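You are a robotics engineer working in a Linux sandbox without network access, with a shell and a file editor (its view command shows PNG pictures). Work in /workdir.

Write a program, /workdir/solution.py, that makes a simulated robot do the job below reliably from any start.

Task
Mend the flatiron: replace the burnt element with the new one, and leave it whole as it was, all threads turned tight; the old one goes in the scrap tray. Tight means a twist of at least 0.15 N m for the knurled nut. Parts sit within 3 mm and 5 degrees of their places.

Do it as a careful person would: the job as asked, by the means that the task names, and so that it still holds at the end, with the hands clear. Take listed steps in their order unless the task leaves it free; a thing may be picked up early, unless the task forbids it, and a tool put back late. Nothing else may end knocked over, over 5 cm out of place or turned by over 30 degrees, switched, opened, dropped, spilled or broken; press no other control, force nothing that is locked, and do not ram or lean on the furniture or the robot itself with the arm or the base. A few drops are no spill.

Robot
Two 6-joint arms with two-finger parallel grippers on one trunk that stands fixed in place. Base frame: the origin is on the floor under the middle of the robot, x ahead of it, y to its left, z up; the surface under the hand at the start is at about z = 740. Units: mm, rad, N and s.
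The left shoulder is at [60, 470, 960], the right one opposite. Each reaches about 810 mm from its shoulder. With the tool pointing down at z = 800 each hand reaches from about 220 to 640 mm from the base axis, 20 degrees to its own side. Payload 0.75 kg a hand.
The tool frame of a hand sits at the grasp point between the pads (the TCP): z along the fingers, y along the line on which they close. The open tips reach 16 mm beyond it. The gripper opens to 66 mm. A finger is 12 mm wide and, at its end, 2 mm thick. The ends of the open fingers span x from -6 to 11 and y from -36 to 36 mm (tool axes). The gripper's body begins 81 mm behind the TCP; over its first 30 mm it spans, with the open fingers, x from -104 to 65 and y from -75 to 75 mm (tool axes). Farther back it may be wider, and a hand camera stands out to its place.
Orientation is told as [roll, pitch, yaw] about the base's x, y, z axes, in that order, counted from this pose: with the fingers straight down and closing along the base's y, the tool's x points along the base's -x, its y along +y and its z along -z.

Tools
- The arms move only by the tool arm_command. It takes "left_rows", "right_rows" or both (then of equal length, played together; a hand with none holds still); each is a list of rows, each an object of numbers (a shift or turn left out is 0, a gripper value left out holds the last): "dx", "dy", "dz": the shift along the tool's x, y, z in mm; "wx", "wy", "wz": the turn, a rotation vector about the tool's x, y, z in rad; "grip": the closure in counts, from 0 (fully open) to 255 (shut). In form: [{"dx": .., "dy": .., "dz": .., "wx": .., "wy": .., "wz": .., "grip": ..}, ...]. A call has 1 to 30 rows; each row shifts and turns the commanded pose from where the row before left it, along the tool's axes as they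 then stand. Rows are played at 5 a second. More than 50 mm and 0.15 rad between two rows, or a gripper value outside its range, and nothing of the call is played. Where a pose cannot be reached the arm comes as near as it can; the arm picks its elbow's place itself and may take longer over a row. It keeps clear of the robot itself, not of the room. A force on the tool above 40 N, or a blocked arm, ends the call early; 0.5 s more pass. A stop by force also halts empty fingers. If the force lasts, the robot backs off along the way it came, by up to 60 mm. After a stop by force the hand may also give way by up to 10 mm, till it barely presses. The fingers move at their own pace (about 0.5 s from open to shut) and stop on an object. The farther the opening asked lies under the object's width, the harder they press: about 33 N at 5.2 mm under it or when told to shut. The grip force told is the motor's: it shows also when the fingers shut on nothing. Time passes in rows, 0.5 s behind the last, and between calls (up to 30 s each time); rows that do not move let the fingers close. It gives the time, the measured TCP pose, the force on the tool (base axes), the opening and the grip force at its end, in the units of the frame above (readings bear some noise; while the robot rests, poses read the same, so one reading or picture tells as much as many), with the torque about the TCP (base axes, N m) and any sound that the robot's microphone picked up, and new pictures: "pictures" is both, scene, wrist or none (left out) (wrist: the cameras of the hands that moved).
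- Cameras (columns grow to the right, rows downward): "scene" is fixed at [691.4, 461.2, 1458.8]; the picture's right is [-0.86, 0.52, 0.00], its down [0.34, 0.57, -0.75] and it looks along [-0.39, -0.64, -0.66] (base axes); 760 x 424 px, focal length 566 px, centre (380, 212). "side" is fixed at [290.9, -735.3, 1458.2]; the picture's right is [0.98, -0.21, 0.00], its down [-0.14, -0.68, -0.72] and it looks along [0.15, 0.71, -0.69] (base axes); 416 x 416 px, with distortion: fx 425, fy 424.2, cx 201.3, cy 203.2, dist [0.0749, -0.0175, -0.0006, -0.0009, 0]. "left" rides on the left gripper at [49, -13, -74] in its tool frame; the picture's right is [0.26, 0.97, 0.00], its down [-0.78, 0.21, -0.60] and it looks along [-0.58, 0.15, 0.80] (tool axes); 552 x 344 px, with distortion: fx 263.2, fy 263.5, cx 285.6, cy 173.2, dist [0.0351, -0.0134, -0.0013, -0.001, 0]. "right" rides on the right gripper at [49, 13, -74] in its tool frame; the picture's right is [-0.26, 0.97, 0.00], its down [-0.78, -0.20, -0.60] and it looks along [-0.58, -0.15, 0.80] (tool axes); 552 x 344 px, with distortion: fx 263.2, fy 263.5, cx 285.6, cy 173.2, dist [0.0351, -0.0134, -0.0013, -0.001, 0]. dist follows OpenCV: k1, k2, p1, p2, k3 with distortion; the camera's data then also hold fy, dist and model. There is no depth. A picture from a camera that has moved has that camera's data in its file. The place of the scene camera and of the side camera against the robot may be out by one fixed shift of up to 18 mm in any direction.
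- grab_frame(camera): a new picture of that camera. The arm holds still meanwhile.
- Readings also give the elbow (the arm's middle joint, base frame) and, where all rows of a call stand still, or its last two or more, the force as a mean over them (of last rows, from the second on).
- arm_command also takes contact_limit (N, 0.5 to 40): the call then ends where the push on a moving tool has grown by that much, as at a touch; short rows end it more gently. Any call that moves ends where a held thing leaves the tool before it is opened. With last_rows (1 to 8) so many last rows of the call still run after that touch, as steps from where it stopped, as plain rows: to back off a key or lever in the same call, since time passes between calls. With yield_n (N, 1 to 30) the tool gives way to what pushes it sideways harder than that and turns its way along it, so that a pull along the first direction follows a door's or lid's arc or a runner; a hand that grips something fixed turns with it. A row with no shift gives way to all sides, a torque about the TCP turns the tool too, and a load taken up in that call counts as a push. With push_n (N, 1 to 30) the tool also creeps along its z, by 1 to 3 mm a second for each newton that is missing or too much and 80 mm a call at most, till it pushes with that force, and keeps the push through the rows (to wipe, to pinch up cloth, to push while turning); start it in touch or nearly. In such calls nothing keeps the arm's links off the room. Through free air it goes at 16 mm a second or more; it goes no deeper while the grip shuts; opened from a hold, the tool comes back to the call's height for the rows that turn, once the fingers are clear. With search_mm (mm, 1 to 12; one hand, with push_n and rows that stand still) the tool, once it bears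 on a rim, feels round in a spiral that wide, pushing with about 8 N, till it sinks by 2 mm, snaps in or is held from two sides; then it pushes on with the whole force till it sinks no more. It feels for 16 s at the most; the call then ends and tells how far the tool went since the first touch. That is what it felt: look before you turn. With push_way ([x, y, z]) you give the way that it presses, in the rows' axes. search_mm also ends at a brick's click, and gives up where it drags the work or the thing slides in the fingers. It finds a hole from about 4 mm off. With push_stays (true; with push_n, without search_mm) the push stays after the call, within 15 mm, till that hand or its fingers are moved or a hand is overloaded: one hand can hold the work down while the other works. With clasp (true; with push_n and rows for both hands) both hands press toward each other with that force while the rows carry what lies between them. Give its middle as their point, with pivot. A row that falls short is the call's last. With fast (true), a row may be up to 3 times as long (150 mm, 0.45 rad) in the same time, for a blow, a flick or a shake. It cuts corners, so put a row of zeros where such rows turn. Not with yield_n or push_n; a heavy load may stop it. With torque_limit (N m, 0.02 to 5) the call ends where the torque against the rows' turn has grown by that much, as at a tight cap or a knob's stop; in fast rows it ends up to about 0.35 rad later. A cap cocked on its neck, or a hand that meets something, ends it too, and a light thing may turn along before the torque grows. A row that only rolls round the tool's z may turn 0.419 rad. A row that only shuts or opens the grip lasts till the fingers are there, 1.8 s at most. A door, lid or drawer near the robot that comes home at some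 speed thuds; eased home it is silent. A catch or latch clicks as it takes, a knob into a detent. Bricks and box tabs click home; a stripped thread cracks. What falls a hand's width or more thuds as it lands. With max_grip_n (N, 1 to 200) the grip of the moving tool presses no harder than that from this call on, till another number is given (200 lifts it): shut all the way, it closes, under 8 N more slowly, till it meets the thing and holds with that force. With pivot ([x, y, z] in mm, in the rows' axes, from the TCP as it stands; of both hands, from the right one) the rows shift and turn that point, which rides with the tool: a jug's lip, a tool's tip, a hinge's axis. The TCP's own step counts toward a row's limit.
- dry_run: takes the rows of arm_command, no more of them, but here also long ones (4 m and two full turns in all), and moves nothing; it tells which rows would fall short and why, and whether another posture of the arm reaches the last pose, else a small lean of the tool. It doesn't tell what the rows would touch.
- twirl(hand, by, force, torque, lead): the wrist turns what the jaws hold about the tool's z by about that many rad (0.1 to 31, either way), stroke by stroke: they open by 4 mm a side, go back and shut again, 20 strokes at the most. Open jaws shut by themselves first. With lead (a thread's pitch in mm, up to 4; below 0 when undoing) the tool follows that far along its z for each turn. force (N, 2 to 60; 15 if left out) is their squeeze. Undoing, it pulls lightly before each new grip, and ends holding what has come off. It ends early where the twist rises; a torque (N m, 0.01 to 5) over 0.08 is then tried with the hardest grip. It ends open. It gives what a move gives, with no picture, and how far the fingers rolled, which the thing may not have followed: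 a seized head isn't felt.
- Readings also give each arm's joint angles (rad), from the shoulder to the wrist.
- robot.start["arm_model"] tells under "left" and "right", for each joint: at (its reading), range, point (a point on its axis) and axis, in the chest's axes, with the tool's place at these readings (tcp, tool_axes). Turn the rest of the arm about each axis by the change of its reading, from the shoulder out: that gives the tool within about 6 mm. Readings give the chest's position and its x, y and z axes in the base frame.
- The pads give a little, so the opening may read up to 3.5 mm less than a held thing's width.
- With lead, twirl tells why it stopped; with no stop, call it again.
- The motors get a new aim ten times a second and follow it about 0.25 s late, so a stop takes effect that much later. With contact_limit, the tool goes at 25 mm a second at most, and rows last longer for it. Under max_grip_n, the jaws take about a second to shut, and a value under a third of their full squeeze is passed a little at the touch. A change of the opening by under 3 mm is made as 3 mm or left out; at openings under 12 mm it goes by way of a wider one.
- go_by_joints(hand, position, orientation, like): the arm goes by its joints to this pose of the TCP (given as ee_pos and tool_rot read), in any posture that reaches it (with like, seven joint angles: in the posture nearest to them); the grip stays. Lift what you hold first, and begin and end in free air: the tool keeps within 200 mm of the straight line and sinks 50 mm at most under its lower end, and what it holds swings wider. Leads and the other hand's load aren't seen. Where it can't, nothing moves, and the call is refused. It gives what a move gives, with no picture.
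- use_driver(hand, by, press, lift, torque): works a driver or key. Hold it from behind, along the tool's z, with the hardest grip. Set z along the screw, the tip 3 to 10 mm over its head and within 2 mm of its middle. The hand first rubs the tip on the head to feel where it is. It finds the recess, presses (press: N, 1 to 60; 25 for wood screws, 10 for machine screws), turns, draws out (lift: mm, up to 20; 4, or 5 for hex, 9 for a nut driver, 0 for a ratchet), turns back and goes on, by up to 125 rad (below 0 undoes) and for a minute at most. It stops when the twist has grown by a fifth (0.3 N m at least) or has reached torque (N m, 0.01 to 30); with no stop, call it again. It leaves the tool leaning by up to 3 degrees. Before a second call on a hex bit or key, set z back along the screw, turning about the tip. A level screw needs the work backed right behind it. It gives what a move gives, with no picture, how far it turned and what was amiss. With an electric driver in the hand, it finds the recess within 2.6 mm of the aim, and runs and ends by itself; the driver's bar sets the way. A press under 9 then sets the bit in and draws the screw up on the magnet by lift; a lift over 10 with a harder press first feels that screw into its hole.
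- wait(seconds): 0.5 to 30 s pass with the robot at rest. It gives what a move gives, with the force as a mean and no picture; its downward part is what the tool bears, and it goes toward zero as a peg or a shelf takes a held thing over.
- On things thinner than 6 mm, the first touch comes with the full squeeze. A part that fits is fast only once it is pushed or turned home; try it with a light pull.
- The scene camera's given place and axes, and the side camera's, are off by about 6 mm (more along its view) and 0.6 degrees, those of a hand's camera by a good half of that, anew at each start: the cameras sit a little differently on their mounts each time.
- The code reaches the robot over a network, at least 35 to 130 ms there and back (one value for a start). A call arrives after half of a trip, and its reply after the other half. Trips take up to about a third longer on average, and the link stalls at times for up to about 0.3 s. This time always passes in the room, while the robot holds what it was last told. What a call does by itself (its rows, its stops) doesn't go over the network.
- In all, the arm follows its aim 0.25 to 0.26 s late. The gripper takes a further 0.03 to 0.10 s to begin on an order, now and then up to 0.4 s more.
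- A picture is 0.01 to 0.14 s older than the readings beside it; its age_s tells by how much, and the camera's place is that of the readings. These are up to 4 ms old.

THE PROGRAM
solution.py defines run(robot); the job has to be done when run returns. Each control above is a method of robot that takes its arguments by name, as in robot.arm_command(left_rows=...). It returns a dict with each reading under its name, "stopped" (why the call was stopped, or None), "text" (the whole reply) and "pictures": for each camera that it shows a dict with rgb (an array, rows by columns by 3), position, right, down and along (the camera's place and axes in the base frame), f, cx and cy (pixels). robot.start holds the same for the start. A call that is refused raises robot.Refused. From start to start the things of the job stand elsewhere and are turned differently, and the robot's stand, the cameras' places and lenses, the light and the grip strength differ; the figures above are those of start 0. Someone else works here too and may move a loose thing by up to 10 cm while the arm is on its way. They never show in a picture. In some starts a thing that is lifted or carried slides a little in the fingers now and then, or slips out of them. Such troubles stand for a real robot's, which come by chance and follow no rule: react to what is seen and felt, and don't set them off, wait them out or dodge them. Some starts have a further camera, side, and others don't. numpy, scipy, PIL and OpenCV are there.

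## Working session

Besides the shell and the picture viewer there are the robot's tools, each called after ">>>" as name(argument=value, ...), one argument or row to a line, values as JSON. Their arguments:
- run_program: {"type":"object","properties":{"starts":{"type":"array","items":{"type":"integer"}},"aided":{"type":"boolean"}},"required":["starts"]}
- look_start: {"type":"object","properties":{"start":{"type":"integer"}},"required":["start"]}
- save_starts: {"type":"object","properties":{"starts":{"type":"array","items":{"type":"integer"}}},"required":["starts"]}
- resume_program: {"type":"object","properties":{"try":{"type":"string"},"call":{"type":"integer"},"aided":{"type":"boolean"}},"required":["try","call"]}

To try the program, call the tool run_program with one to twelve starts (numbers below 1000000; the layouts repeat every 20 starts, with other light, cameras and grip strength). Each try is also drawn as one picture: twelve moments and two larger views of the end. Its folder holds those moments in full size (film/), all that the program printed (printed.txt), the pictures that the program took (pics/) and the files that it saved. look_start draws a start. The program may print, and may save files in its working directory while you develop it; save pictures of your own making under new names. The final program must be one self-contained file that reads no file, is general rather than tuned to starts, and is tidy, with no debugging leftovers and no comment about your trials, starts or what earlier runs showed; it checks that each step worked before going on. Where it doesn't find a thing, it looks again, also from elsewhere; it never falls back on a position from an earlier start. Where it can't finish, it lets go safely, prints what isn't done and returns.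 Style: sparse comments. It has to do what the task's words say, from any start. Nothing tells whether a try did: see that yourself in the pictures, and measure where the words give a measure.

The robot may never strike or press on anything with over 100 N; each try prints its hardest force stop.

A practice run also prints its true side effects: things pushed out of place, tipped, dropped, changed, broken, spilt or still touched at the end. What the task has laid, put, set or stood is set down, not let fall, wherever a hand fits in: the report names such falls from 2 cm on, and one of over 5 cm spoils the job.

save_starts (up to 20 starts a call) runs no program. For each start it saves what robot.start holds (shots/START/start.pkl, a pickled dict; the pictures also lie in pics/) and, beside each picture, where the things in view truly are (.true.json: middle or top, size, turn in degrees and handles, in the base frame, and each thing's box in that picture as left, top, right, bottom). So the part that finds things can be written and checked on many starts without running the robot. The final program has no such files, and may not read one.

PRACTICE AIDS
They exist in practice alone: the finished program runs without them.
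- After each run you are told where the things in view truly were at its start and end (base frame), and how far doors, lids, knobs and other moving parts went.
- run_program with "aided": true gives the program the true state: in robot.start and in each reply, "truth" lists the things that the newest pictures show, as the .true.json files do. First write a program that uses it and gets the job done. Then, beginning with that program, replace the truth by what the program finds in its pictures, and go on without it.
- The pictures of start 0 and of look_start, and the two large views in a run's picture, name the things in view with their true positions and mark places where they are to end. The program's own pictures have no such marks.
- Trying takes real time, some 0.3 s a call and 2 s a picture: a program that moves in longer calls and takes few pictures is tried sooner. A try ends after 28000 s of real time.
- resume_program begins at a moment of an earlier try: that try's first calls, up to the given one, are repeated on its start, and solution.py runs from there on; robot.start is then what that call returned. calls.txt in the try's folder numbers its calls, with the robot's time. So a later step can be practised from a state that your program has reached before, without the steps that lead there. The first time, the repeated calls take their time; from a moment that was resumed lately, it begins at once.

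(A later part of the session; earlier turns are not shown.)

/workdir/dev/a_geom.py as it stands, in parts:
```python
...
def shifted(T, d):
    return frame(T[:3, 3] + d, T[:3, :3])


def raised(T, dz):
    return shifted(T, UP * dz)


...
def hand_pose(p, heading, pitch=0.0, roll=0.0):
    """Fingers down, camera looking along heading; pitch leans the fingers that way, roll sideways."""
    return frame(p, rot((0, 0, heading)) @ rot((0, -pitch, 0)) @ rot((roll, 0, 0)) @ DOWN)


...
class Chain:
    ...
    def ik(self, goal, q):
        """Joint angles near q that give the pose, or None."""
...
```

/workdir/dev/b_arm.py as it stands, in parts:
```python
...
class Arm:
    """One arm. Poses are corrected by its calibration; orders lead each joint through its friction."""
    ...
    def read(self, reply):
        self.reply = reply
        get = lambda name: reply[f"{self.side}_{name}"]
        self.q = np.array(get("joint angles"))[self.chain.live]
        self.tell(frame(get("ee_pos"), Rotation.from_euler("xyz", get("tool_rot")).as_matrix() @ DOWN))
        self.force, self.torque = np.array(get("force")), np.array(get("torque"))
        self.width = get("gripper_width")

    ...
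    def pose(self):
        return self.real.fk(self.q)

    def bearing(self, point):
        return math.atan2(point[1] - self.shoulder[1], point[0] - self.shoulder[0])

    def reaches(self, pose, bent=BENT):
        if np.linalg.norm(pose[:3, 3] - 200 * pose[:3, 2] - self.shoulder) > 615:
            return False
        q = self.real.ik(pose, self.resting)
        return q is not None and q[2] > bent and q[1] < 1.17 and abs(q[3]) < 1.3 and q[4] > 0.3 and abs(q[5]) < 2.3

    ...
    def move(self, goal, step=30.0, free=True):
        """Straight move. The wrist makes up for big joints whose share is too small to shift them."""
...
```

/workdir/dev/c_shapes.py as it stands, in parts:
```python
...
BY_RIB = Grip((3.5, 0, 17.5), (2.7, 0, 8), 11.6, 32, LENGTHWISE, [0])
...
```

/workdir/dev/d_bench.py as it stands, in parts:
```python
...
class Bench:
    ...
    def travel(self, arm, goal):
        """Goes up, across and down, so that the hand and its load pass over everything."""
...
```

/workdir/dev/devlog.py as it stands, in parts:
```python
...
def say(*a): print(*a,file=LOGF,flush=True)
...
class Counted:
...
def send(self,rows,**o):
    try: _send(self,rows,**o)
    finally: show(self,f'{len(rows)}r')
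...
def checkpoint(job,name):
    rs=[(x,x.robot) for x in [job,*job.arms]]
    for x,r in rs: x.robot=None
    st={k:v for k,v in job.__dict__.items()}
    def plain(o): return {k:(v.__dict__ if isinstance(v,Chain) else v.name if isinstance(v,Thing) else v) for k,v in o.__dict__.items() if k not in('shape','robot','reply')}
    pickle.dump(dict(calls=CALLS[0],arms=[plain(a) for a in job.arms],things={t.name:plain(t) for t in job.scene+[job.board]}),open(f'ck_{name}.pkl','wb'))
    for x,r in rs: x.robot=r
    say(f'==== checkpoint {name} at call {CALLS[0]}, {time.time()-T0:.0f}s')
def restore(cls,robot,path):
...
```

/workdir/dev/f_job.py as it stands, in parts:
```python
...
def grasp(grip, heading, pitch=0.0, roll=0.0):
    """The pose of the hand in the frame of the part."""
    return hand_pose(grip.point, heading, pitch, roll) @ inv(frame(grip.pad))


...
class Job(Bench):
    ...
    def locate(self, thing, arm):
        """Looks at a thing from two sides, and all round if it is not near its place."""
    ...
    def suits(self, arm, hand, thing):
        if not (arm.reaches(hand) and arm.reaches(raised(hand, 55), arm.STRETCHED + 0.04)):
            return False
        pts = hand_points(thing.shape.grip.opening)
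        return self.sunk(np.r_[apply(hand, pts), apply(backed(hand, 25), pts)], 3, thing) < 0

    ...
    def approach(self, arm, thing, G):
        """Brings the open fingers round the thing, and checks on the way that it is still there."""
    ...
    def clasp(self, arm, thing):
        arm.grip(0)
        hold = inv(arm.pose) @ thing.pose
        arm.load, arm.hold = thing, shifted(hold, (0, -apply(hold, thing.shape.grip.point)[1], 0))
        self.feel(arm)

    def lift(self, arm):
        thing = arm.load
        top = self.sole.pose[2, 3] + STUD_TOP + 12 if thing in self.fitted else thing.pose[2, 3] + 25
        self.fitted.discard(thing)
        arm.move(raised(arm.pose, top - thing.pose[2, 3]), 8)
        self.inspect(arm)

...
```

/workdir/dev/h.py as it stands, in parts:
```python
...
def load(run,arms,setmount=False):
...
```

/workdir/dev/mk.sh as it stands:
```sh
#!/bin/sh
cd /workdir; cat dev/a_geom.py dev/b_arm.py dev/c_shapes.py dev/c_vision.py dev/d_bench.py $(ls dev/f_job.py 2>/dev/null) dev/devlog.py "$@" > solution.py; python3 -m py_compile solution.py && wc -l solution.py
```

```bash
cd /workdir && cat dev/fric.py; cat dev/e7.py dev/e8.py | cut -c1-260; grep -n "stopped" runs/01[0-4]_start1/*.txt | cut -c1-260 | head
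```

```text
from fit import *
def ik(m,p,R,q):
    q=np.array(q,float)
    for i in range(12):
        p0,R_,ax,pt=fk(m,q)
        J=np.r_[np.cross(ax,p0-pt).T,ax.T*200]
        e=np.r_[p-p0,200*Rot.from_matrix(R@R_.T).as_rotvec()]
        q+=np.insert(np.linalg.solve(J,e),2,0)
    return np.delete(q,2)
for run,st in(('runs/003_start1',1),('runs/003_start22',2)):
  AM=pickle.load(open(f'shots/{st}/start.pkl','rb'))['arm_model']
  LOG=pickle.load(open(run+'/log.pkl','rb'))
  for sd in('left','right'):
    Q=[];C=[];Qr=[]
    for e in LOG:
        if e['side']!=sd: continue
        d=e['d']; q=d[sd+'_joint angles']
        Q.append(ik(AM[sd],np.array(d[sd+'_ee_pos']),rpy(d[sd+'_tool_rot']),q)); C.append(ik(AM[sd],e['cp'],e['cR'],q)); Qr.append(np.delete(q,2))
    Q=np.array(Q);C=np.array(C);Qr=np.array(Qr); dr=np.diff(C,axis=0); E=np.degrees(Q-C)[1:]
    print(sd,'ik-read',np.degrees((Q-Qr).std(0)))
    print('  up  ',np.array([np.median(E[dr[:,j]>.02,j]) for j in range(6)]),np.array([np.std(E[dr[:,j]>.02,j]) for j in range(6)]))
    print('  down',np.array([np.median(E[dr[:,j]<-.02,j]) for j in range(6)]),np.array([np.std(E[dr[:,j]<-.02,j]) for j in range(6)]))
    print('  quant',np.array([abs(np.exp(2j*np.pi*Q[:,j]/(2*np.pi/4096)).mean()) for j in range(6)]))
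V,obs,X,e=pickle.load(open('runs/003_start1/sfm.pkl','rb'))
outs=[]
for sd,off in {'left':[-3.04,-0.1,-0.42],'right':[1.03,-2.83,3.98]}.items():
    W=[v for v in V if v['side']==sd]; v=W[0]
    im=np.median([w['c']['rgb'] for w in W],axis=0); im=(255*(im/255)**0.6).astype(np.uint8)[...,::-1].copy()
    c=np.mean([rpy(w['d'][sd+'_tool_rot']).T@(w['p']-w['d'][sd+'_ee_pos']) for w in W],0)+off
    cR=Rot.from_matrix([rpy(w['d'][sd+'_tool_rot']).T@w['R'] for w in W]).mean().as_matrix()
    for y in(-33,33):
        xs,zs=np.meshgrid(np.arange(-30,40,.2),np.arange(-65,25,.2))
        q=(np.stack([xs,xs*0+y,zs],-1).reshape(-1,3)-c)@cR
        u=cv2.projectPoints(q,np.zeros(3),np.zeros(3),camK(v['c']),np.array(v['c']['dist']))[0].reshape(*xs.shape,2).astype(np.float32)-.5
        o=cv2.remap(im,u[...,0],u[...,1],cv2.INTER_LINEAR)
        for g in range(-30,40,10): cv2.line(o,((g+30)*5,0),((g+30)*5,449),(0,255,0) if g==0 else (90,140,90),1)
        for g in range(-60,25,10): cv2.line(o,(0,(g+65)*5),(349,(g+65)*5),(0,255,0) if g==0 else (90,140,90),1)
        outs.append(o)
cv2.imwrite('tmp/a.png',np.hstack(outs))
import time
def nutoff(A,p,h,park):
    G=lambda z: hand_pose([p[0],p[1],z],h)@frame([-1,0,0])
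    A.grip(29); A.move(G(870)); show(A); 
    for z in (835,825,819,815.5): A.move(G(z)); show(A)
    def mine(d): return min(truth(d,'knurled nut'),key=lambda n:abs(n[0][1]-p[1]))
    S=1.35
    A.send(A.roll(S/2)); show(A,'rolled')
    A.grip(0); show(A,'grip')
    d=A.send(A.roll(-S,.35)); show(A,'first'); say(mine(d))
    for i in range(16):
        rows=[]; t=time.time()
        for k in range(3):
            rows+=[jaws(28)]+A.roll(S,.35)+[jaws(17)]+A.roll(-S,.35)
        d=A.send(rows); show(A,i); say('   ',mine(d),time.time()-t)
        if d['stopped']: return False
        if i>=9:
            A.send([jaws(28)]+A.roll(S/2)+[jaws(14)]); T=A.pose; A.goal=T
            A.move(raised(T,10),step=5,free=False); show(A,'pull'); say('   ',mine(A.reply))
            if A.pose[2,3]-T[2,3]>6: break
            A.grip(28); A.move(G(820)); A.move(G(817)); show(A,'back'); A.send(A.roll(-S/2))
    else: return False
    A.move(raised(T,30),step=10); show(A,'lift'); say(truth(A.reply,'knurled nut'))
    if A.width<15 or A.pose[2,3]-T[2,3]<24: return False
    P=lambda z:hand_pose([park[0],park[1],z],h)
    A.move(P(850)); A.move(P(800)); A.move(P(785)); show(A); snap(A,'nut')
    A.move(P(771),step=5,free=False); show(A); say(truth(A.reply,'knurled nut'))
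    A.grip(36); A.move(P(900)); return True
def run(robot):
    L,R=arms(robot); h=math.pi/2
    L.move(hand_pose([400,200,950],-h)); show(L)
    R.move(hand_pose([350,-150,950],h)); show(R)
    if not nutoff(R,(352.3,-102.7),h,(292,-140)): return
    R.move(hand_pose([350,-260,950],h))
    if not nutoff(L,(352.5,54),-h,(292,100)): return
    C=lambda z,x=352.4,y=-26: hand_pose([x,y,z],-h)@frame([-2,0,0])
    L.grip(45); L.move(C(900)); snap(L,'cover above'); L.settle(C(860)); L.move(C(845)); show(L); snap(L,'cover open')
    L.grip(0); show(L,'cover grip'); snap(L,'cover grip')
    for z in (855,870,890,920): L.move(C(z),step=8); show(L); say(truth(L.reply,'iron cover'))
    snap(L,'cover up'); say(L.reply['truth'])
def look(A,p,h,d=140,pitch=0.0,tag=''):
    T=hand_pose([0,0,0],h,pitch); c=np.array([49,-13*(1 if A.side=='left' else -1),-74]); w=unit([-.45,.15*(1 if A.side=='left' else -1),.88])
    T[:3,3]=np.array(p)-T[:3,:3]@(c+w*d)
    try: A.move(T); snap(A,tag)
    except Trouble as e: say(tag,e)
def run(robot):
    L,R=arms(robot); h=math.pi/2
    R.grip(66)
    R.move(hand_pose([360,-200,880],h,0.5)); snap(R,'obs cover')
    R.move(hand_pose([360,-190,840],h,0.7)); snap(R,'obs cover')
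    R.move(hand_pose([360,-260,900],h,0.5))
    L.move(hand_pose([380,60,960],-h)); show(L); say(truth(L.reply,'iron cover'))
    L.move(hand_pose([380,0,980],-h,0.9)); show(L); say(truth(L.reply,'iron cover'))
    R.move(hand_pose([360,-200,860],h,0.8)); snap(R,'under')
    R.move(hand_pose([360,-150,850],h,0.95)); snap(R,'under')
    R.move(hand_pose([360,-260,900],h,0.5))
    L.move(hand_pose([380,60,960],-h)); show(L); say(truth(L.reply,'iron cover'))
    P=lambda z: hand_pose([487,190,z],-h)
    L.move(P(930)); L.move(P(860)); L.move(P(845)); show(L)
    for z in range(840,824,-3):
        L.move(P(z),free=False); show(L); say(truth(L.reply,'iron cover'))
        if L.force[2]>5: break
    L.grip(66); L.move(P(950)); snap(L,'cover parked'); L.move(hand_pose([380,260,980],-h))
    for p,hh,d,pi in [((352,-35,770),h,220,0),((352,-35,770),h,170,-.2),((352,-70,770),h,150,-.2),((352,20,770),h,150,-.2),((352,-35,770),0.8,190,0),((352,-35,770),0,190,0),((352,-35,770),0,190,-.3),((352,-35,770),0.3,200,.3),((352,-35,770),2.4,190,0),((352,-3
        look(R,p,hh,d,pi,'plate')
    R.move(hand_pose([350,-280,980],h))
    for p,hh,d,pi in [((352,-35,770),-h,220,0),((352,20,770),-h,150,-.2),((352,-35,770),-.8,190,0),((352,-35,770),-h,200,.4)]:
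        look(L,p,hh,d,pi,'plate')
    say(L.reply['truth'])
    robot.grab_frame(camera='scene')
runs/010_start1/log.txt:36: r t 109.5 p [ 304.98 -137.71  814.14] e [0. 0. 0.] [0. 0. 0.] F [-2.1 -1.8  8.2] T [ 0.11 -0.06 -0.03] w 19.4 33.0 stopped in row 2 (right hand): the force on the tool passed its limit at 49 N (the readings are from after the stop);
runs/010_start1/log.txt:37: r t 111.8 p [ 304.57 -138.07  813.98] e [0. 0. 0.] [0. 0. 0.] F [-1.6 -2.   5. ] T [ 0.05 -0.13  0.  ] w 19.4 32.5 stopped in row 5 (right hand): the force on the tool passed its limit at 54 N (the readings are from after the stop);
runs/010_start1/printed.txt:13:    if self.send(rows[i:i + 30], **options)["stopped"]:
runs/012_start1/log.txt:1: l t 310.7 p [358.52   9.43 862.53] e [0. 0. 0.] [0. 0. 0.] F [-5.2  6.7 -4.7] T [-0.05  0.05  0.03] w 18.7 32.9 stopped in row 4 (left hand): the force on the tool passed its limit at 45 N (the readings are from after the stop); the 
runs/013_start1/printed.txt:10:    if self.send(rows[i:i + 30], **options)["stopped"]:
```

```bash
cd /workdir && cat >> dev/devlog.py <<'EOF'
JF=open('joints.txt','w')
_follow=Arm.follow
def follow(s,path,free=True):
    q0,o0=s.q.copy(),s.order.copy()
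    try: _follow(s,path,free)
    finally: print(CALLS[0],int(s.side=='right'),int(free),{'pressure plate':5,'cover':2.5}.get(s.load and s.load.name,0),*np.r_[q0,o0,path[-1],s.order,s.q,s.force,s.torque].round(5),file=JF,flush=True)
Arm.follow=follow
EOF
cat > dev/e12.py <<'EOF'
def run(robot):
    J=restore(Job,Counted(robot),'/workdir/runs/018_start1/ck_new.pkl'); L,R=J.arms
    def test(A,tag,cases):
        b=-0.6*A.outward
        for r,pitch in cases:
            P=lambda z: hand_pose((60+r*math.cos(b),A.shoulder[1]+r*math.sin(b),z),b,pitch)
            if not all(A.reaches(P(z),.45) for z in (880,920)): say('skip',r,pitch); continue
            try:
                A.trail=A.TRAIL.copy()
                A.move(P(900),free=False); A.move(P(880),free=False); d=np.degrees(A.q-A.order); A.move(P(920),10,free=False)
                say('RES',tag,r,pitch,A.q[1:3],'down',d[[1,2,4]],'up',np.degrees(A.q-A.order)[[1,2,4]],A.force)
            except Slip as e:
                say('RES',tag,r,pitch,'slip'); 
                try: A.move(hand_pose((60+480*math.cos(b),A.shoulder[1]+480*math.sin(b),920),b,pitch),free=False)
                except Slip: pass
    Arm.STRETCHED=.4
    try:
        J.travel(L,L.rest)
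        test(L,'empty',[(r,0) for r in (400,480,530,560,575,588,596)]+[(r,.5) for r in (530,600,640,670,685)])
        J.travel(L,L.rest)
        t=J.plate; G=grasp(BY_RIB,math.pi,0.45)
        if not J.suits(R,t.pose@G,t): G=grasp(BY_RIB,math.pi,0.35)
        J.locate(t,R); J.approach(R,t,G); J.clasp(R,t); J.lift(R); checkpoint(J,'plate')
        R.move(raised(shifted(R.pose,(-40,-40,0)),130))
        test(R,'plate',[(r,.5) for r in (420,500,560,600,630,660)]+[(r,0) for r in (400,480,520,550,575)])
    except Exception: say(traceback.format_exc()); print('failed')
EOF
dev/mk.sh dev/e12.py
```

```text
1388 solution.py
```

>>> resume_program(
  try="018_start1",
  call=330,
  aided=true,
)

```text
start 1: the program ran to its end; ended at 688 s after 49 calls; force stops 1, the hardest at 40 N; side effects: ir plate is still touched; picture: runs/019_start1/film.png
truly, at the start (base frame, mm): new element middle [360.0, 206.0, 773.0], turned -90.0 degrees; iron cover middle [360.0, -38.0, 804.0], turned -90.0 degrees; knurled nut middle [360.0, -102.0, 802.0], turned -90.0 degrees; knurled nut middle [360.0, 53.0, 802.0], turned -90.0 degrees; scrap top [420.0, -243.0, 756.0], turned -90.0 degrees; sole plate middle [360.0, -39.0, 779.0], turned -90.0 degrees; iron repair board middle [420.0, 0.0, 751.0], turned -90.0 degrees; scrap tray middle [420.0, -243.0, 763.0], turned -90.0 degrees; thread cop middle [390.0, 375.0, 775.0], turned -90.0 degrees; binding tape roll middle [308.0, 375.0, 750.0], turned -90.0 degrees; wedge pusher middle [472.0, 375.0, 791.0], turned -90.0 degrees; coil drift middle [532.0, 375.0, 803.0], turned -90.0 degrees
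truly, at the end (base frame, mm): new element middle [360.0, -38.0, 773.0], turned -90.0 degrees; pressure plate middle [465.0, -92.0, 765.0], turned -90.0 degrees; iron cover middle [474.0, 202.0, 794.0], turned -90.0 degrees; knurled nut middle [300.0, -142.0, 760.0], turned -135.0 degrees; knurled nut middle [297.0, 98.0, 760.0], turned 61.0 degrees; burnt element middle [418.0, -255.0, 767.0], turned -3.0 degrees; scrap top [413.0, -259.0, 756.0], turned -94.0 degrees; iron repair board middle [420.0, 0.0, 751.0], turned -90.0 degrees; sole plate middle [360.0, -41.0, 779.0], turned -90.0 degrees; scrap tray middle [413.0, -259.0, 763.0], turned -94.0 degrees; thread cop middle [390.0, 375.0, 775.0], turned -90.0 degrees; wedge pusher middle [472.0, 375.0, 791.0], turned -90.0 degrees; binding tape roll middle [308.0, 375.0, 750.0], turned -90.0 degrees; flatiron leaflet middle [713.0, 24.0, 873.0], turned -84.0 degrees; duster middle [403.0, 563.0, 771.0], its own corners [[386.0, 565.0, 751.0], [421.0, 477.0, 764.0], [403.0, 604.0, 767.0], [433.0, 662.0, 768.0]], 18% lying open; coil drift middle [532.0, 375.0, 803.0], turned -90.0 degrees
failed
```

```bash
cd /workdir && grep -n "RES\|skip" runs/019_start1/log.txt | cut -c1-200; tail -32 runs/019_start1/log.txt | cut -c1-220
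```

```text
6:RES empty 400 0 [0.19 1.79] down [-0.8  -0.2   0.09] up [ 0.52  0.93 -0.71] [-0.1 -0.6 -2.8]
10:RES empty 480 0 [0.45 1.41] down [-0.78  0.11 -0.13] up [ 0.68  1.14 -0.57] [-0.1  0.1 -2.1]
14:RES empty 530 0 [0.63 1.09] down [-0.85  0.11 -0.27] up [ 0.84  1.24 -0.68] [ 1.4 -0.1 -2.7]
18:RES empty 560 0 [0.78 0.84] down [-0.5 -0.3  0.2] up [ 0.77  1.45 -0.76] [ 0.  -0.5 -1.7]
22:RES empty 575 0 [0.86 0.66] down [-0.65  0.37 -0.33] up [-0.79  1.49 -0.84] [-7.7  5.8 -2.1]
23:skip 588 0
24:skip 596 0
28:RES empty 530 0.5 [0.33 1.68] down [-0.77  0.16 -0.06] up [ 0.8   1.02 -0.5 ] [-0.1 -0.4 -2.9]
32:RES empty 600 0.5 [0.56 1.31] down [-0.59  0.04  0.07] up [ 1.13  1.05 -0.57] [ 0.6 -0.9 -3.4]
36:RES empty 640 0.5 [0.72 1.03] down [-0.48  0.24 -0.25] up [ 1.11  1.12 -0.29] [ 0.3 -0.6 -2.3]
40:RES empty 670 0.5 [0.88 0.75] down [-0.59  0.12 -0.24] up [ 1.31  1.07 -0.34] [ 0.6 -0.5 -3. ]
44:RES empty 685 0.5 [0.98 0.51] down [-0.74  0.73 -0.34] up [-0.25  0.27  0.11] [0.4 0.3 0.5]
#373 354s t=681.4 4r r p [492.6 -58.9 780.1] e [ 0.5 -0.  -0.2] [ 0.1 -0.3 -0.2] F [-4.  -3.8  1.7] T [-0.13  0.1   0.09] w 31.6 0.0  
#374 356s t=682.4 2r r p [494.9 -55.5 776. ] e [2.9 0.8 1.2] [ 0.1 -0.4 -0.3] F [-3.3 -3.2  1.2] T [ 0.05 -0.05 -0.07] w 31.6 0.0  
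#375 358s t=683.5 2r r p [492.6 -56.4 774.6] e [ 0.5 -0.2 -0.2] [-0.1  0.1  0.1] F [ 5.6  4.  -3.7] T [-0.05 -0.01  0.05] w 31.6 0.1  
  approach 23.1s
#376 368s t=684.5 1r r p [491.7 -57.  773.4] e [-0.3 -0.8 -1.5] [-0.2  0.2  0.1] F [ 2.8  2.1 -0.4] T [ 0.07 -0.1  -0.02] w 11.6 32.9  
  clasp 9.2s
#377 382s t=686.1 5r r p [490.2 -60.5 787.1] e [ -1.5  -3.5 -11.3] [-1.   0.6 -0.3] F [ 4.3  2.  -8.7] T [-0.06 -0.08  0.02] w 11.6 32.6  
#378 snap right [-0.1 -0.   0.4]
  refit [378] True pressure plate 0.78/80 [ 25.99 129.34  11.54  -1.    -0.9    0.28] new eleme[360,-38,773]-90/0 pressure [489,-66,776]-90/1 iron cove[474,202,794]-90/0 knurled n[300,-142,760]-135/0 knurled n[297,98,760
  lift 16.0s
==== checkpoint plate at call 378, 383s
#379 399s t=687.9 6r r p [467.1 -87.5 777.3] e [  16.9   13.  -140.1] [-3.   4.5 -0.7] F [-1.9 -3.7  0.3] T [ 0.01 -0.07 -0.04] w 11.9 32.2 stopped in row 4 (right hand): the force on the tool passed its limit at 40 N (t
Traceback (most recent call last):
  File "solution.py", line 1386, in run
    R.move(raised(shifted(R.pose,(-40,-40,0)),130))
    ~~~~~~^^^^^^^^^^^^^^^^^^^^^^^^^^^^^^^^^^^^^^^^^
  File "solution.py", line 283, in move
    self.follow(path, free)
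    ~~~~~~~~~~~^^^^^^^^^^^^
  File "solution.py", line 1360, in follow
    try: _follow(s,path,free)
         ~~~~~~~^^^^^^^^^^^^^
  File "solution.py", line 261, in follow
    self.send(rows[i:i + 30])
    ~~~~~~~~~^^^^^^^^^^^^^^^^
  File "solution.py", line 1303, in send
    try: _send(self,rows,**o)
         ~~~~~^^^^^^^^^^^^^^^
  File "solution.py", line 239, in send
    raise Slip(f"the {self.side} arm was stopped: {reply['stopped']}")
<run_path>.Slip: the right arm was stopped: stopped in row 4 (right hand): the force on the tool passed its limit at 40 N (the readings are from after the stop); the commanded pose is now the measured one
```

```bash
cd /workdir && cat > dev/jt.py <<'EOF'
import numpy as np,sys
np.set_printoptions(precision=2,suppress=True,linewidth=200)
D=np.loadtxt(f'/workdir/runs/{sys.argv[1]}/joints.txt')
for d in D:
    if len(sys.argv)>2 and not int(sys.argv[2])<=d[0]<=int(sys.argv[3]): continue
    q0,o0,w,o,q=d[4:34].reshape(5,6)
    print(int(d[0]),'LR'[int(d[1])],int(d[2]),d[3],'q',q[:3],'dorder',np.degrees(o-o0),'lag',np.degrees(q-o),'F',d[34:37])
EOF
python3 dev/jt.py 019_start1 360 400; grep "plan\|^#37[0-2]" runs/019_start1/log.txt | cut -c1-200; grep -n "" runs/013_start1/log.txt | cut -c1-200 | head -60
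```

```text
360 L 0 0.0 q [0.58 0.97 0.6 ] dorder [ 0.    7.52 -8.44  0.14  2.07  0.01] lag [-0.15 -0.76  1.18  0.84 -0.33 -0.38] F [-8.3  5.5 -1.1]
361 L 0 0.0 q [0.58 0.98 0.66] dorder [ 0.    0.36  3.76  0.12 -3.69 -0.1 ] lag [-0.12 -0.74  0.73  0.67 -0.34 -0.17] F [ 1.8 -1.   1.2]
362 L 0 0.0 q [0.58 0.98 0.51] dorder [ 0.   -0.08 -8.13 -0.19  7.77  0.07] lag [-0.11 -0.25  0.27  0.64  0.11  0.12] F [0.4 0.3 0.5]
363 L 1 0.0 q [ 0.14 -0.28  2.1 ] dorder [-24.79 -73.    90.93  -0.11  10.2  -24.68] lag [-0.91  0.06  0.46  1.18 -0.53 -1.12] F [2.1 0.3 0.7]
364 R 1 0.0 q [0.86 0.86 0.74] dorder [  9.59  49.61 -76.94 -22.94  41.72 100.44] lag [-0.19  0.58 -1.22 -0.46  0.49 -0.06] F [-4.9 -6.  -0.5]
366 R 1 0.0 q [0.76 0.77 0.96] dorder [ -5.91  -6.85  12.66   0.05  -6.36 -74.2 ] lag [-0.02  2.2  -1.53 -0.35  0.68  0.49] F [ 6.6  6.6 -1.8]
368 R 1 0.0 q [0.64 0.68 1.2 ] dorder [ -7.24  -4.16  12.94  24.23 -23.22 -29.72] lag [ 0.17  1.71 -0.96 -0.87  0.5   0.81] F [ 5.4  3.8 -1.1]
369 R 1 0.0 q [0.64 0.78 1.25] dorder [-0.16  6.94  3.09  2.96 -7.94 -4.89] lag [ 0.15  0.07 -1.21 -0.61  0.48  0.5 ] F [-0.1  0.6  1.5]
372 R 1 0.0 q [0.65 0.83 1.22] dorder [ 0.93  3.04 -2.36  0.   -1.01  0.  ] lag [-0.14  0.05 -0.41 -0.41  0.4   0.31] F [-3.3 -4.2  1.5]
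373 R 1 0.0 q [0.66 0.88 1.19] dorder [ 0.73  2.96 -1.89  0.5  -1.13  0.46] lag [-0.14 -0.05 -0.1  -0.56 -0.12  0.12] F [-4.  -3.8  1.7]
374 R 1 0.0 q [0.67 0.9  1.16] dorder [ 0.21  0.98 -0.88  0.   -0.16  0.  ] lag [-0.18  0.12 -0.69 -0.82  0.16  0.55] F [-3.3 -3.2  1.2]
375 R 1 0.0 q [0.67 0.9  1.17] dorder [ 0.   -1.76  1.01  0.15  0.12 -0.44] lag [-0.17  1.9  -1.52 -0.9   0.45  0.73] F [ 5.6  4.  -3.7]
377 R 1 5.0 q [0.66 0.87 1.17] dorder [ 0.   -2.53 -1.08 -1.48  2.52  2.18] lag [-0.21  2.83 -0.23 -0.96  0.16  0.62] F [ 4.3  2.  -8.7]
379 R 1 5.0 q [0.65 0.82 1.29] dorder [-1.09  0.03  6.83 -0.89  1.29  0.93] lag [0. 0. 0. 0. 0. 0.] F [-1.9 -3.7  0.3]
#370 347s t=678.8 1r r p [491.7 -75.6 815.6] e [-0.1 -0.   0.2] [ 0.3 -0.3 -0.2] F [0.7 0.6 0.1] T [-0.02  0.05  0.07] w 31.6 0.1  
#371 snap right [ 0.2 -0.1  0.1]
#372 351s t=680.0 2r r p [492.5 -67.3 799.1] e [0.3 0.3 0.9] [ 0.1 -0.2  0.1] F [-3.3 -4.2  1.5] T [-0.06  0.1   0.06] w 31.6 0.0  
1: r t 399.4 p [350.94 -24.88 793.09] e [-0.76 -0.79  0.34] [-0.12  0.23  0.32] F [0.6 0.6 0.9] T [-0.15  0.06  0.05] w 39.8 0.1  
2:plate grip r t 401.4 p [351.54 -24.87 793.17] e [-0.16 -0.78  0.43] [-0.01  0.22  0.2 ] F [-0.3 -0.1  2.5] T [ 0.04 -0.05  0.01] w 11.6 32.7  
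3: r t 403.3 p [351.77 -26.19 794.4 ] e [ 0.07 -2.1  -6.34] [-0.86  0.16 -0.11] F [ 0.4  1.2 -8.1] T [ 0.14 -0.12 -0.01] w 11.6 33.5  
4:[([359.0, -36.0, 776.0], -89.0, 0)] [([359.0, -35.0, 773.0], -89.0, 0)]
5: r t 404.7 p [352.2  -25.13 812.66] e [ 0.5  -1.03 -3.08] [-0.47 -0.09  0.08] F [ 4.   3.6 -8.9] T [-0.08 -0.02  0.  ] w 11.6 33.8  
6:[([359.0, -34.0, 794.0], -89.0, 0)] [([359.0, -35.0, 773.0], -90.0, 0)]
7: r t 406.1 p [351.48 -25.41 833.6 ] e [-0.22 -1.32 -2.14] [-0.18  0.21 -0.41] F [ 0.4  0.3 -8.7] T [ 0.08 -0.13 -0.04] w 11.6 32.9  
8:[([358.0, -35.0, 815.0], -90.0, 0)] [([358.0, -35.0, 773.0], -90.0, 0)]
9: r t 407.5 p [351.43 -22.79 855.99] e [-0.27  1.3   0.25] [-0.07 -0.01  0.21] F [ 1.1  1.3 -8.2] T [ 0.11 -0.07 -0.02] w 11.6 33.4  
10:[([358.0, -32.0, 837.0], -89.0, 0)] [([358.0, -35.0, 773.0], -90.0, 0)]
11: r t 416.2 p [483.78 -53.47 792.89] e [-0.22  1.62  2.15] [-0.09  0.06  0.35] F [ 0.4  0.  -2.6] T [-0.14  0.1   0.06] w 11.6 32.3  
12: r t 417.2 p [483.78 -53.67 789.59] e [-0.22  1.42  1.85] [-0.09  0.06  0.22] F [ 0.4 -0.2 -2.4] T [-0.16  0.09  0.05] w 11.6 32.5  
13:[([491.0, -62.0, 772.0], -89.0, 0)]
14: r t 418.2 p [483.57 -53.87 787.59] e [-0.43  1.22  2.85] [-0.09  0.06  0.22] F [-0.1  0.7 -3.4] T [-0.13  0.1   0.04] w 11.6 32.7  
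15:[([491.0, -62.0, 770.0], -89.0, 0)]
```

View /workdir/runs/019_start1/film.png

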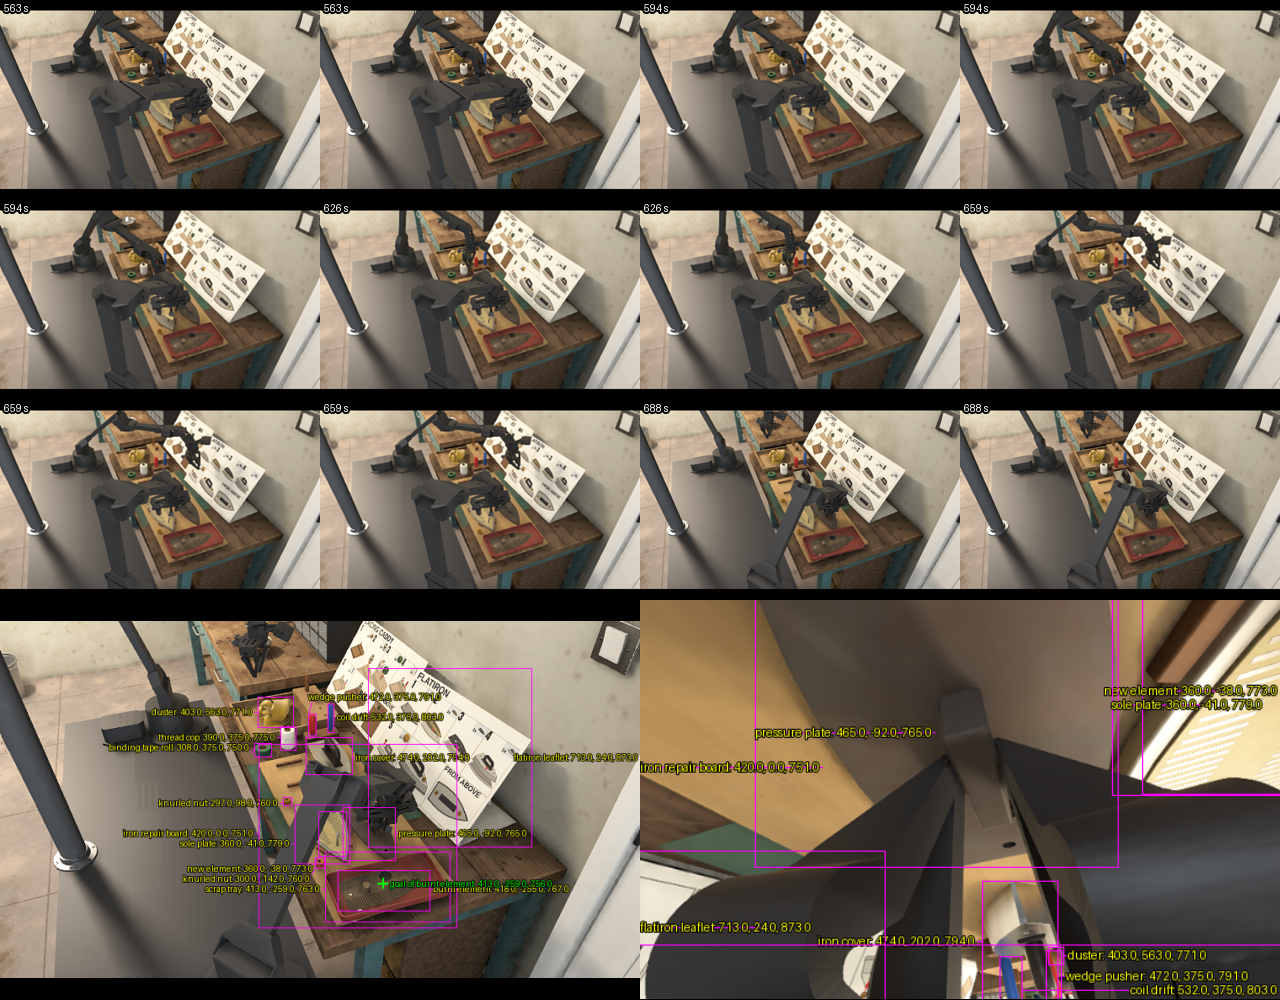

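```bash
cd /workdir && cat > dev/e13.py <<'EOF'
def run(robot):
    J=restore(Job,Counted(robot),'/workdir/runs/019_start1/ck_plate.pkl'); L,R=J.arms
    def step(d,n=1,tag=''):
        rows=[]
        for k in range(n): rows+=R.rows(R.order+np.radians(d)/n)
        R.send(rows+[{}]); say('RES',tag,d,n,'q',np.degrees(R.q[1:3]),'lag',np.degrees(R.q-R.order),R.force,R.pose[:3,3])
    try:
        for k in range(8): step(np.array([0,-1.,0,0,0,0]))
        for k in range(2): R.read(J.robot.wait(seconds=2)); say('RES wait',np.degrees(R.q-R.order))
        for k in range(6): step(np.array([0,-1.,2,0,-1,0]),2)
        step(np.array([0,4.,0,0,0,0]),2); step(np.array([0,-4.,0,0,0,0]),2)
    except Exception: say(traceback.format_exc()); print('failed')
EOF
dev/mk.sh dev/e13.py
```

```text
1374 solution.py
```

>>> resume_program(
  try="019_start1",
  call=378,
)

```text
start 1: the program ran to its end; ended at 709 s after 18 calls; force stops 0; side effects: ir plate is still touched; picture: runs/020_start1/film.png
truly, at the start (base frame, mm): new element middle [360.0, 206.0, 773.0], turned -90.0 degrees; iron cover middle [360.0, -38.0, 804.0], turned -90.0 degrees; knurled nut middle [360.0, -102.0, 802.0], turned -90.0 degrees; knurled nut middle [360.0, 53.0, 802.0], turned -90.0 degrees; scrap top [420.0, -243.0, 756.0], turned -90.0 degrees; sole plate middle [360.0, -39.0, 779.0], turned -90.0 degrees; iron repair board middle [420.0, 0.0, 751.0], turned -90.0 degrees; scrap tray middle [420.0, -243.0, 763.0], turned -90.0 degrees; thread cop middle [390.0, 375.0, 775.0], turned -90.0 degrees; binding tape roll middle [308.0, 375.0, 750.0], turned -90.0 degrees; wedge pusher middle [472.0, 375.0, 791.0], turned -90.0 degrees; coil drift middle [532.0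, 375.0, 803.0], turned -90.0 degrees
truly, at the end (base frame, mm): new element middle [360.0, -38.0, 773.0], turned -90.0 degrees; pressure plate middle [483.0, -76.0, 855.0], turned -91.0 degrees; iron cover middle [474.0, 202.0, 794.0], turned -90.0 degrees; knurled nut middle [300.0, -142.0, 760.0], turned -135.0 degrees; knurled nut middle [297.0, 98.0, 760.0], turned 61.0 degrees; burnt element middle [424.0, -241.0, 767.0], turned 0.0 degrees; scrap top [420.0, -243.0, 756.0], turned -90.0 degrees; iron repair board middle [420.0, 0.0, 751.0], turned -90.0 degrees; sole plate middle [360.0, -41.0, 779.0], turned -90.0 degrees; scrap tray middle [420.0, -243.0, 763.0], turned -90.0 degrees; thread cop middle [390.0, 375.0, 775.0], turned -90.0 degrees; wedge pusher middle [472.0, 375.0, 791.0], turned -90.0 degrees; binding tape roll middle [308.0, 375.0, 750.0], turned -90.0 degrees; flatiron leaflet middle [713.0, 24.0, 873.0], turned -84.0 degrees; duster middle [403.0, 563.0, 771.0], its own corners [[386.0, 565.0, 751.0], [421.0, 477.0, 764.0], [403.0, 604.0, 767.0], [433.0, 662.0, 768.0]], 18% lying open; coil drift middle [532.0, 375.0, 803.0], turned -90.0 degrees
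```

```bash
cd /workdir && grep "RES\|Slip" runs/020_start1/log.txt | cut -c1-220
```

```text
RES  [ 0. -1.  0.  0.  0.  0.] 1 q [49.05 66.96] lag [-0.17  2.89 -0.41 -0.83  0.48  0.55] [ 5.4  3.9 -8.5] [491.8  -58.17 797.58]
RES  [ 0. -1.  0.  0.  0.  0.] 1 q [48.29 66.78] lag [-0.24  3.12 -0.59 -0.78  0.56  0.29] [ 3.   2.2 -8.7] [494.44 -56.79 806.45]
RES  [ 0. -1.  0.  0.  0.  0.] 1 q [47.06 66.91] lag [-0.19  2.9  -0.46 -0.69  0.26  0.15] [ 6.2  4.3 -7.9] [496.92 -54.41 818.64]
RES  [ 0. -1.  0.  0.  0.  0.] 1 q [46.24 66.71] lag [-0.2   3.08 -0.66 -0.75  0.62  0.16] [ 3.7  2.6 -9.4] [498.27 -53.25 827.94]
RES  [ 0. -1.  0.  0.  0.  0.] 1 q [45.14 66.78] lag [-0.13  2.98 -0.59 -1.04  0.57  0.56] [ 5.7  3.6 -8.3] [499.93 -52.1  838.65]
RES  [ 0. -1.  0.  0.  0.  0.] 1 q [43.91 66.85] lag [-0.15  2.75 -0.51 -0.76  0.18  0.06] [ 7.2  5.8 -6.1] [502.62 -49.89 851.64]
RES  [ 0. -1.  0.  0.  0.  0.] 1 q [42.81 67.1 ] lag [-0.15  2.65 -0.26 -0.61  0.12  0.19] [ 4.6  3.8 -7.1] [503.28 -49.09 861.82]
RES  [ 0. -1.  0.  0.  0.  0.] 1 q [42.16 67.01] lag [-0.15  3.   -0.36 -0.56  0.6   0.13] [ 3.2  3.  -7.1] [502.9  -48.61 868.89]
RES wait [-0.15  3.   -0.36 -0.56  0.6   0.13]
RES wait [-0.15  3.   -0.36 -0.56  0.6   0.13]
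RES  [ 0. -1.  2.  0. -1.  0.] 2 q [41.08 68.71] lag [-0.17  2.91 -0.66 -0.37  0.48 -0.18] [ 7.9  5.9 -6.8] [501.21 -50.95 870.92]
RES  [ 0. -1.  2.  0. -1.  0.] 2 q [40.08 70.62] lag [-0.17  2.92 -0.74 -0.35  0.59 -0.3 ] [ 6.8  5.3 -7.9] [497.9  -54.6  870.31]
RES  [ 0. -1.  2.  0. -1.  0.] 2 q [38.9  72.88] lag [-0.13  2.74 -0.49 -0.45  0.15  0.06] [ 7.1  5.6 -6.4] [494.9  -58.56 869.82]
RES  [ 0. -1.  2.  0. -1.  0.] 2 q [37.89 74.87] lag [-0.14  2.73 -0.5  -0.22  0.41 -0.34] [ 6.7  6.3 -6.5] [490.47 -62.5  868.86]
RES  [ 0. -1.  2.  0. -1.  0.] 2 q [36.87 76.72] lag [-0.12  2.7  -0.64 -0.59  0.62 -0.1 ] [ 7.9  6.  -7.1] [486.95 -67.   868.32]
RES  [ 0. -1.  2.  0. -1.  0.] 2 q [35.8  78.94] lag [-0.08  2.64 -0.43 -0.57  0.1   0.18] [ 6.5  4.9 -8.1] [483.75 -71.05 867.03]
RES  [0. 4. 0. 0. 0. 0.] 2 q [37.44 79.19] lag [-0.12  0.27 -0.18 -0.32  0.07  0.11] [ 1.  -0.4 -1.9] [480.43 -73.3  849.53]
RES  [ 0. -4.  0.  0.  0.  0.] 2 q [35.79 79.17] lag [-0.09  2.63 -0.2  -0.63  0.19  0.18] [ 6.1  4.2 -7.2] [482.63 -72.06 865.57]
```

```bash
cd /workdir && cat > dev/e13.py <<'EOF'
def run(robot):
    J=restore(Job,Counted(robot),'/workdir/runs/019_start1/ck_plate.pkl'); L,R=J.arms
    def step(d,n=1,tag=''):
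        rows=[]
        for k in range(n): rows+=R.rows(R.order+np.radians(d)/n)
        try: R.send(rows)
        except Slip as e: say('RES',str(e)[:110])
        say('RES',tag,np.round(d,1)[1:3],len(rows),'q',np.degrees(R.q[1:3]),'lag',np.degrees(R.q-R.order)[[1,2,4]],R.force,R.pose[:3,3],'r',np.hypot(*(R.pose[:2,3]-R.shoulder[:2])).round(),np.hypot(*(R.pose[:2,3]-200*R.pose[:2,2]-R.shoulder[:2])).round())
    j2=np.array([0,1.,0,0,0,0])
    try:
        step(-12*j2,12)
        b=R.bearing(R.pose[:3,3])
        for r,pitch in ((560,.5),(600,.45),(520,0),(550,0),(575,0)):
            q=R.real.ik(hand_pose((60+r*math.cos(b),-470+r*math.sin(b),900),b,pitch),R.q); q[5]=R.q[5]; q[3]=0
            step(np.degrees(q-R.order)-2.8*j2,24,'goto')
            step(-4*j2,4,'slow')
            for n in (6,3):
                step(-12*j2,n,'up'); step(15*j2,8,'down'); step(-3*j2,3,'slow')
    except Exception: say(traceback.format_exc()); print('failed')
EOF
dev/mk.sh dev/e13.py
```

```text
1381 solution.py
```

>>> resume_program(
  try="019_start1",
  call=378,
)

```text
start 1: the program ran to its end; ended at 772 s after 41 calls; force stops 3, the hardest at 47 N; side effects: ir plate is still touched; picture: runs/021_start1/film.png
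truly, at the start (base frame, mm): new element middle [360.0, 206.0, 773.0], turned -90.0 degrees; iron cover middle [360.0, -38.0, 804.0], turned -90.0 degrees; knurled nut middle [360.0, -102.0, 802.0], turned -90.0 degrees; knurled nut middle [360.0, 53.0, 802.0], turned -90.0 degrees; scrap top [420.0, -243.0, 756.0], turned -90.0 degrees; sole plate middle [360.0, -39.0, 779.0], turned -90.0 degrees; iron repair board middle [420.0, 0.0, 751.0], turned -90.0 degrees; scrap tray middle [420.0, -243.0, 763.0], turned -90.0 degrees; thread cop middle [390.0, 375.0, 775.0], turned -90.0 degrees; binding tape roll middle [308.0, 375.0, 750.0], turned -90.0 degrees; wedge pusher middle [472.0, 375.0, 791.0], turned -90.0 degrees; coil drift middle [532.0, 375.0, 803.0], turned -90.0 degrees
truly, at the end (base frame, mm): new element middle [359.0, -37.0, 773.0], turned -90.0 degrees; pressure plate middle [460.0, -100.0, 780.0], turned -71.0 degrees; iron cover middle [474.0, 202.0, 794.0], turned -90.0 degrees; knurled nut middle [300.0, -142.0, 760.0], turned -135.0 degrees; knurled nut middle [297.0, 98.0, 760.0], turned 61.0 degrees; burnt element middle [424.0, -242.0, 767.0], turned 0.0 degrees; scrap top [420.0, -243.0, 756.0], turned -90.0 degrees; iron repair board middle [420.0, 0.0, 751.0], turned -90.0 degrees; sole plate middle [360.0, -41.0, 779.0], turned -90.0 degrees; scrap tray middle [420.0, -243.0, 763.0], turned -90.0 degrees; thread cop middle [390.0, 375.0, 775.0], turned -90.0 degrees; wedge pusher middle [472.0, 375.0, 791.0], turned -90.0 degrees; binding tape roll middle [308.0, 375.0, 750.0], turned -90.0 degrees; flatiron leaflet middle [713.0, 24.0, 873.0], turned -84.0 degrees; duster middle [403.0, 563.0, 771.0], its own corners [[386.0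, 565.0, 751.0], [421.0, 477.0, 764.0], [403.0, 604.0, 767.0], [433.0, 662.0, 768.0]], 18% lying open; coil drift middle [532.0, 375.0, 803.0], turned -90.0 degrees
```

```bash
cd /workdir && grep "RES\|Slip" runs/021_start1/log.txt | cut -c1-220
```

```text
RES  [-12.  -0.] 12 q [38.11 66.88] lag [ 2.94 -0.48  0.41] [ 5.3  4.6 -7.1] [507.69 -45.16 912.33] r 617.0 530.0
RES goto [-12.   21.6] 24 q [25.66 88.46] lag [ 2.46 -0.5   0.62] [ 6.7  5.3 -5.9] [465.41 -82.29 905.42] r 561.0 465.0
RES slow [-4. -0.] 4 q [21.59 88.81] lag [ 2.38 -0.15  0.21] [ 4.8  6.  -5.4] [466.07 -80.15 943.35] r 563.0 454.0
RES up [-12.  -0.] 6 q [ 9.53 89.15] lag [2.32 0.18 0.15] [ 3.7  3.3 -4.4] [ 459.54  -87.68 1057.29] r 553.0 412.0
RES down [15.  0.] 8 q [22.47 89.37] lag [0.27 0.41 0.08] [-2.8 -2.2 -4.6] [463.97 -81.85 931.23] r 560.0 455.0
RES slow [-3. -0.] 3 q [21.58 89.31] lag [2.38 0.35 0.08] [ 2.5  2.  -7.5] [464.78 -81.72 940.18] r 561.0 453.0
RES up [-12.  -0.] 3 q [ 9.18 89.45] lag [1.97 0.48 0.01] [ 3.4  4.3 -5.5] [ 459.09  -89.   1058.65] r 552.0 411.0
RES down [15.  0.] 8 q [22.44 89.73] lag [ 0.23  0.77 -0.27] [-2.1 -1.9 -3.8] [464.05 -82.96 929.79] r 560.0 455.0
RES slow [-3. -0.] 3 q [21.64 89.54] lag [2.43 0.58 0.05] [ 1.8  0.8 -8.2] [464.52 -82.93 938.18] r 560.0 453.0
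RES goto [ 12.8 -16.1] 24 q [32.29 73.62] lag [ 0.33  0.72 -0.1 ] [-5.2 -4.6 -5.5] [491.34 -54.47 920.87] r 599.0 506.0
RES slow [-4. -0.] 4 q [30.43 73.39] lag [2.47 0.49 0.22] [ 3.6  3.2 -7. ] [492.41 -54.2  941.1 ] r 600.0 502.0
RES up [-12.  -0.] 6 q [18.05 73.35] lag [2.1  0.45 0.09] [ 5.5  5.2 -5.1] [ 485.85  -61.08 1069.1 ] r 590.0 457.0
RES down [15.  0.] 8 q [31.27 73.33] lag [0.31 0.43 0.32] [-2.3 -1.8 -3.4] [491.42 -53.72 932.74] r 600.0 504.0
RES slow [-3. -0.] 3 q [30.69 73.14] lag [2.73 0.24 0.41] [ 4.4  5.6 -6.1] [492.4  -53.62 939.83] r 600.0 503.0
RES up [-12.  -0.] 3 q [17.88 73.57] lag [1.93 0.67 0.03] [ 6.3  6.1 -3.5] [ 485.36  -61.68 1069.3 ] r 590.0 456.0
RES down [15.  0.] 8 q [31.44 73.11] lag [0.48 0.21 0.22] [-1.7 -1.5 -4.5] [492.34 -52.92 932.62] r 601.0 505.0
RES slow [-3. -0.] 3 q [30.64 73.12] lag [2.68 0.21 0.29] [ 3.8  2.6 -6.5] [493.02 -53.52 940.7 ] r 601.0 503.0
RES goto [ 4.3 -4.4] 24 q [32.64 68.84] lag [ 0.4   0.35 -0.46] [-2.8 -3.4 -5.1] [ 436.23 -108.27  919.69] r 522.0 513.0
RES slow [-4. -0.] 4 q [30.94 68.54] lag [2.71 0.06 0.13] [ 1.3  1.3 -8.1] [ 435.78 -107.56  936.38] r 522.0 509.0
RES up [-12.  -0.] 6 q [18.19 68.73] lag [1.96 0.24 0.05] [ 6.   5.9 -2.9] [ 430.59 -113.7  1049.48] r 514.0 457.0
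RES down [15.  0.] 8 q [31.54 68.96] lag [ 0.3   0.47 -0.18] [-3.4 -4.3 -4.9] [ 435.35 -108.56  928.89] r 521.0 510.0
RES slow [-3. -0.] 3 q [30.36 68.62] lag [ 2.12  0.13 -0.2 ] [ 6.8  5.6 -3.7] [ 436.82 -107.18  941.32] r 523.0 507.0
RES up [-12.  -0.] 3 q [18.35 68.5 ] lag [ 2.11  0.01 -0.01] [ 4.3  4.2 -4.3] [ 431.79 -113.29 1049.56] r 515.0 458.0
RES down [15.  0.] 8 q [31.38 68.93] lag [ 0.15  0.44 -0.2 ] [-3.1 -3.7 -4.9] [ 435.26 -108.06  930.46] r 521.0 510.0
RES slow [-3. -0.] 3 q [30.51 68.61] lag [2.28 0.13 0.1 ] [ 3.4  4.6 -5.9] [ 436.5  -108.38  939.88] r 522.0 507.0
RES goto [ 11.1 -12.7] 24 q [39.16 57.01] lag [-0.18  1.27 -0.93] [-5.8 -5.  -5.8] [455.94 -87.71 921.67] r 550.0 541.0
RES slow [-4. -0.] 4 q [37.79 55.72] lag [ 2.45 -0.02  0.01] [ 7.5  8.1 -4.2] [458.01 -86.32 941.48] r 553.0 538.0
RES up [-12.  -0.] 6 q [25.13 56.25] lag [ 1.78  0.51 -0.27] [ 7.3  6.7 -1.2] [ 451.1   -93.33 1058.46] r 543.0 486.0
RES down [15.  0.] 8 q [38.58 55.99] lag [0.24 0.25 0.1 ] [-4.2 -4.3 -5.2] [456.86 -87.5  932.48] r 551.0 540.0
RES slow [-3. -0.] 3 q [38.1  55.54] lag [ 2.75 -0.2   0.34] [ 2.7  2.8 -7.1] [457.99 -87.11 939.46] r 552.0 539.0
RES up [-12.  -0.] 3 q [25.05 56.38] lag [ 1.71  0.64 -0.47] [ 6.   5.1 -2.6] [ 451.71  -93.63 1058.52] r 543.0 485.0
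RES down [15.  0.] 8 q [38.54 55.95] lag [ 0.2   0.21 -0.07] [-2.9 -2.9 -4.7] [457.67 -87.2  933.13] r 552.0 540.0
RES slow [-3. -0.] 3 q [37.63 55.86] lag [2.29 0.12 0.05] [ 6.2  6.5 -5.4] [458.1  -87.31 942.18] r 552.0 537.0
RES goto [ 11.7 -14.3] 24 q [47.03 42.42] lag [ 0.01  0.95 -0.77] [-6.4 -6.7 -6.1] [475.33 -70.14 922.68] r 577.0 568.0
RES slow [-4. -0.] 4 q [45.46 41.54] lag [ 2.45  0.07 -0.04] [ 5.7  6.1 -6. ] [476.41 -69.65 942.89] r 578.0 563.0
RES the right arm was stopped: stopped in row 5 (right hand): the force on the tool passed its limit at 40 N (the 
RES up [-12.  -0.] 6 q [45.2  42.26] lag [0. 0. 0.] [-0.7 -1.  -5.9] [476.21 -69.75 941.67] r 578.0 562.0
RES down [15.  0.] 8 q [59.82 42.03] lag [-0.38 -0.24  0.12] [ 1.3 -1.  -0.4] [462.7  -87.66 799.49] r 555.0 590.0
RES slow [-3. -0.] 3 q [59.78 41.54] lag [ 2.58 -0.72  0.55] [ 2.1  1.8 -7.4] [461.84 -85.6  802.37] r 556.0 591.0
RES the right arm was stopped: stopped in row 3 (right hand): the force on the tool passed its limit at 40 N (the 
RES up [-12.  -0.] 3 q [59.75 42.23] lag [0. 0. 0.] [-1.8 -0.2 -3.9] [460.53 -85.88 799.21] r 555.0 590.0
RES the right arm was stopped: stopped in row 6 (right hand): the force on the tool passed its limit at 47 N (the 
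RES down [15.  0.] 8 q [61.98 40.51] lag [0. 0. 0.] [0.5 0.6 1.1] [459.7  -89.1  786.38] r 552.0 593.0
RES slow [-3. -0.] 3 q [62.01 40.3 ] lag [ 3.03 -0.21  0.18] [ 9.1  7.9 -8.8] [459.5  -88.5  787.19] r 552.0 593.0
```

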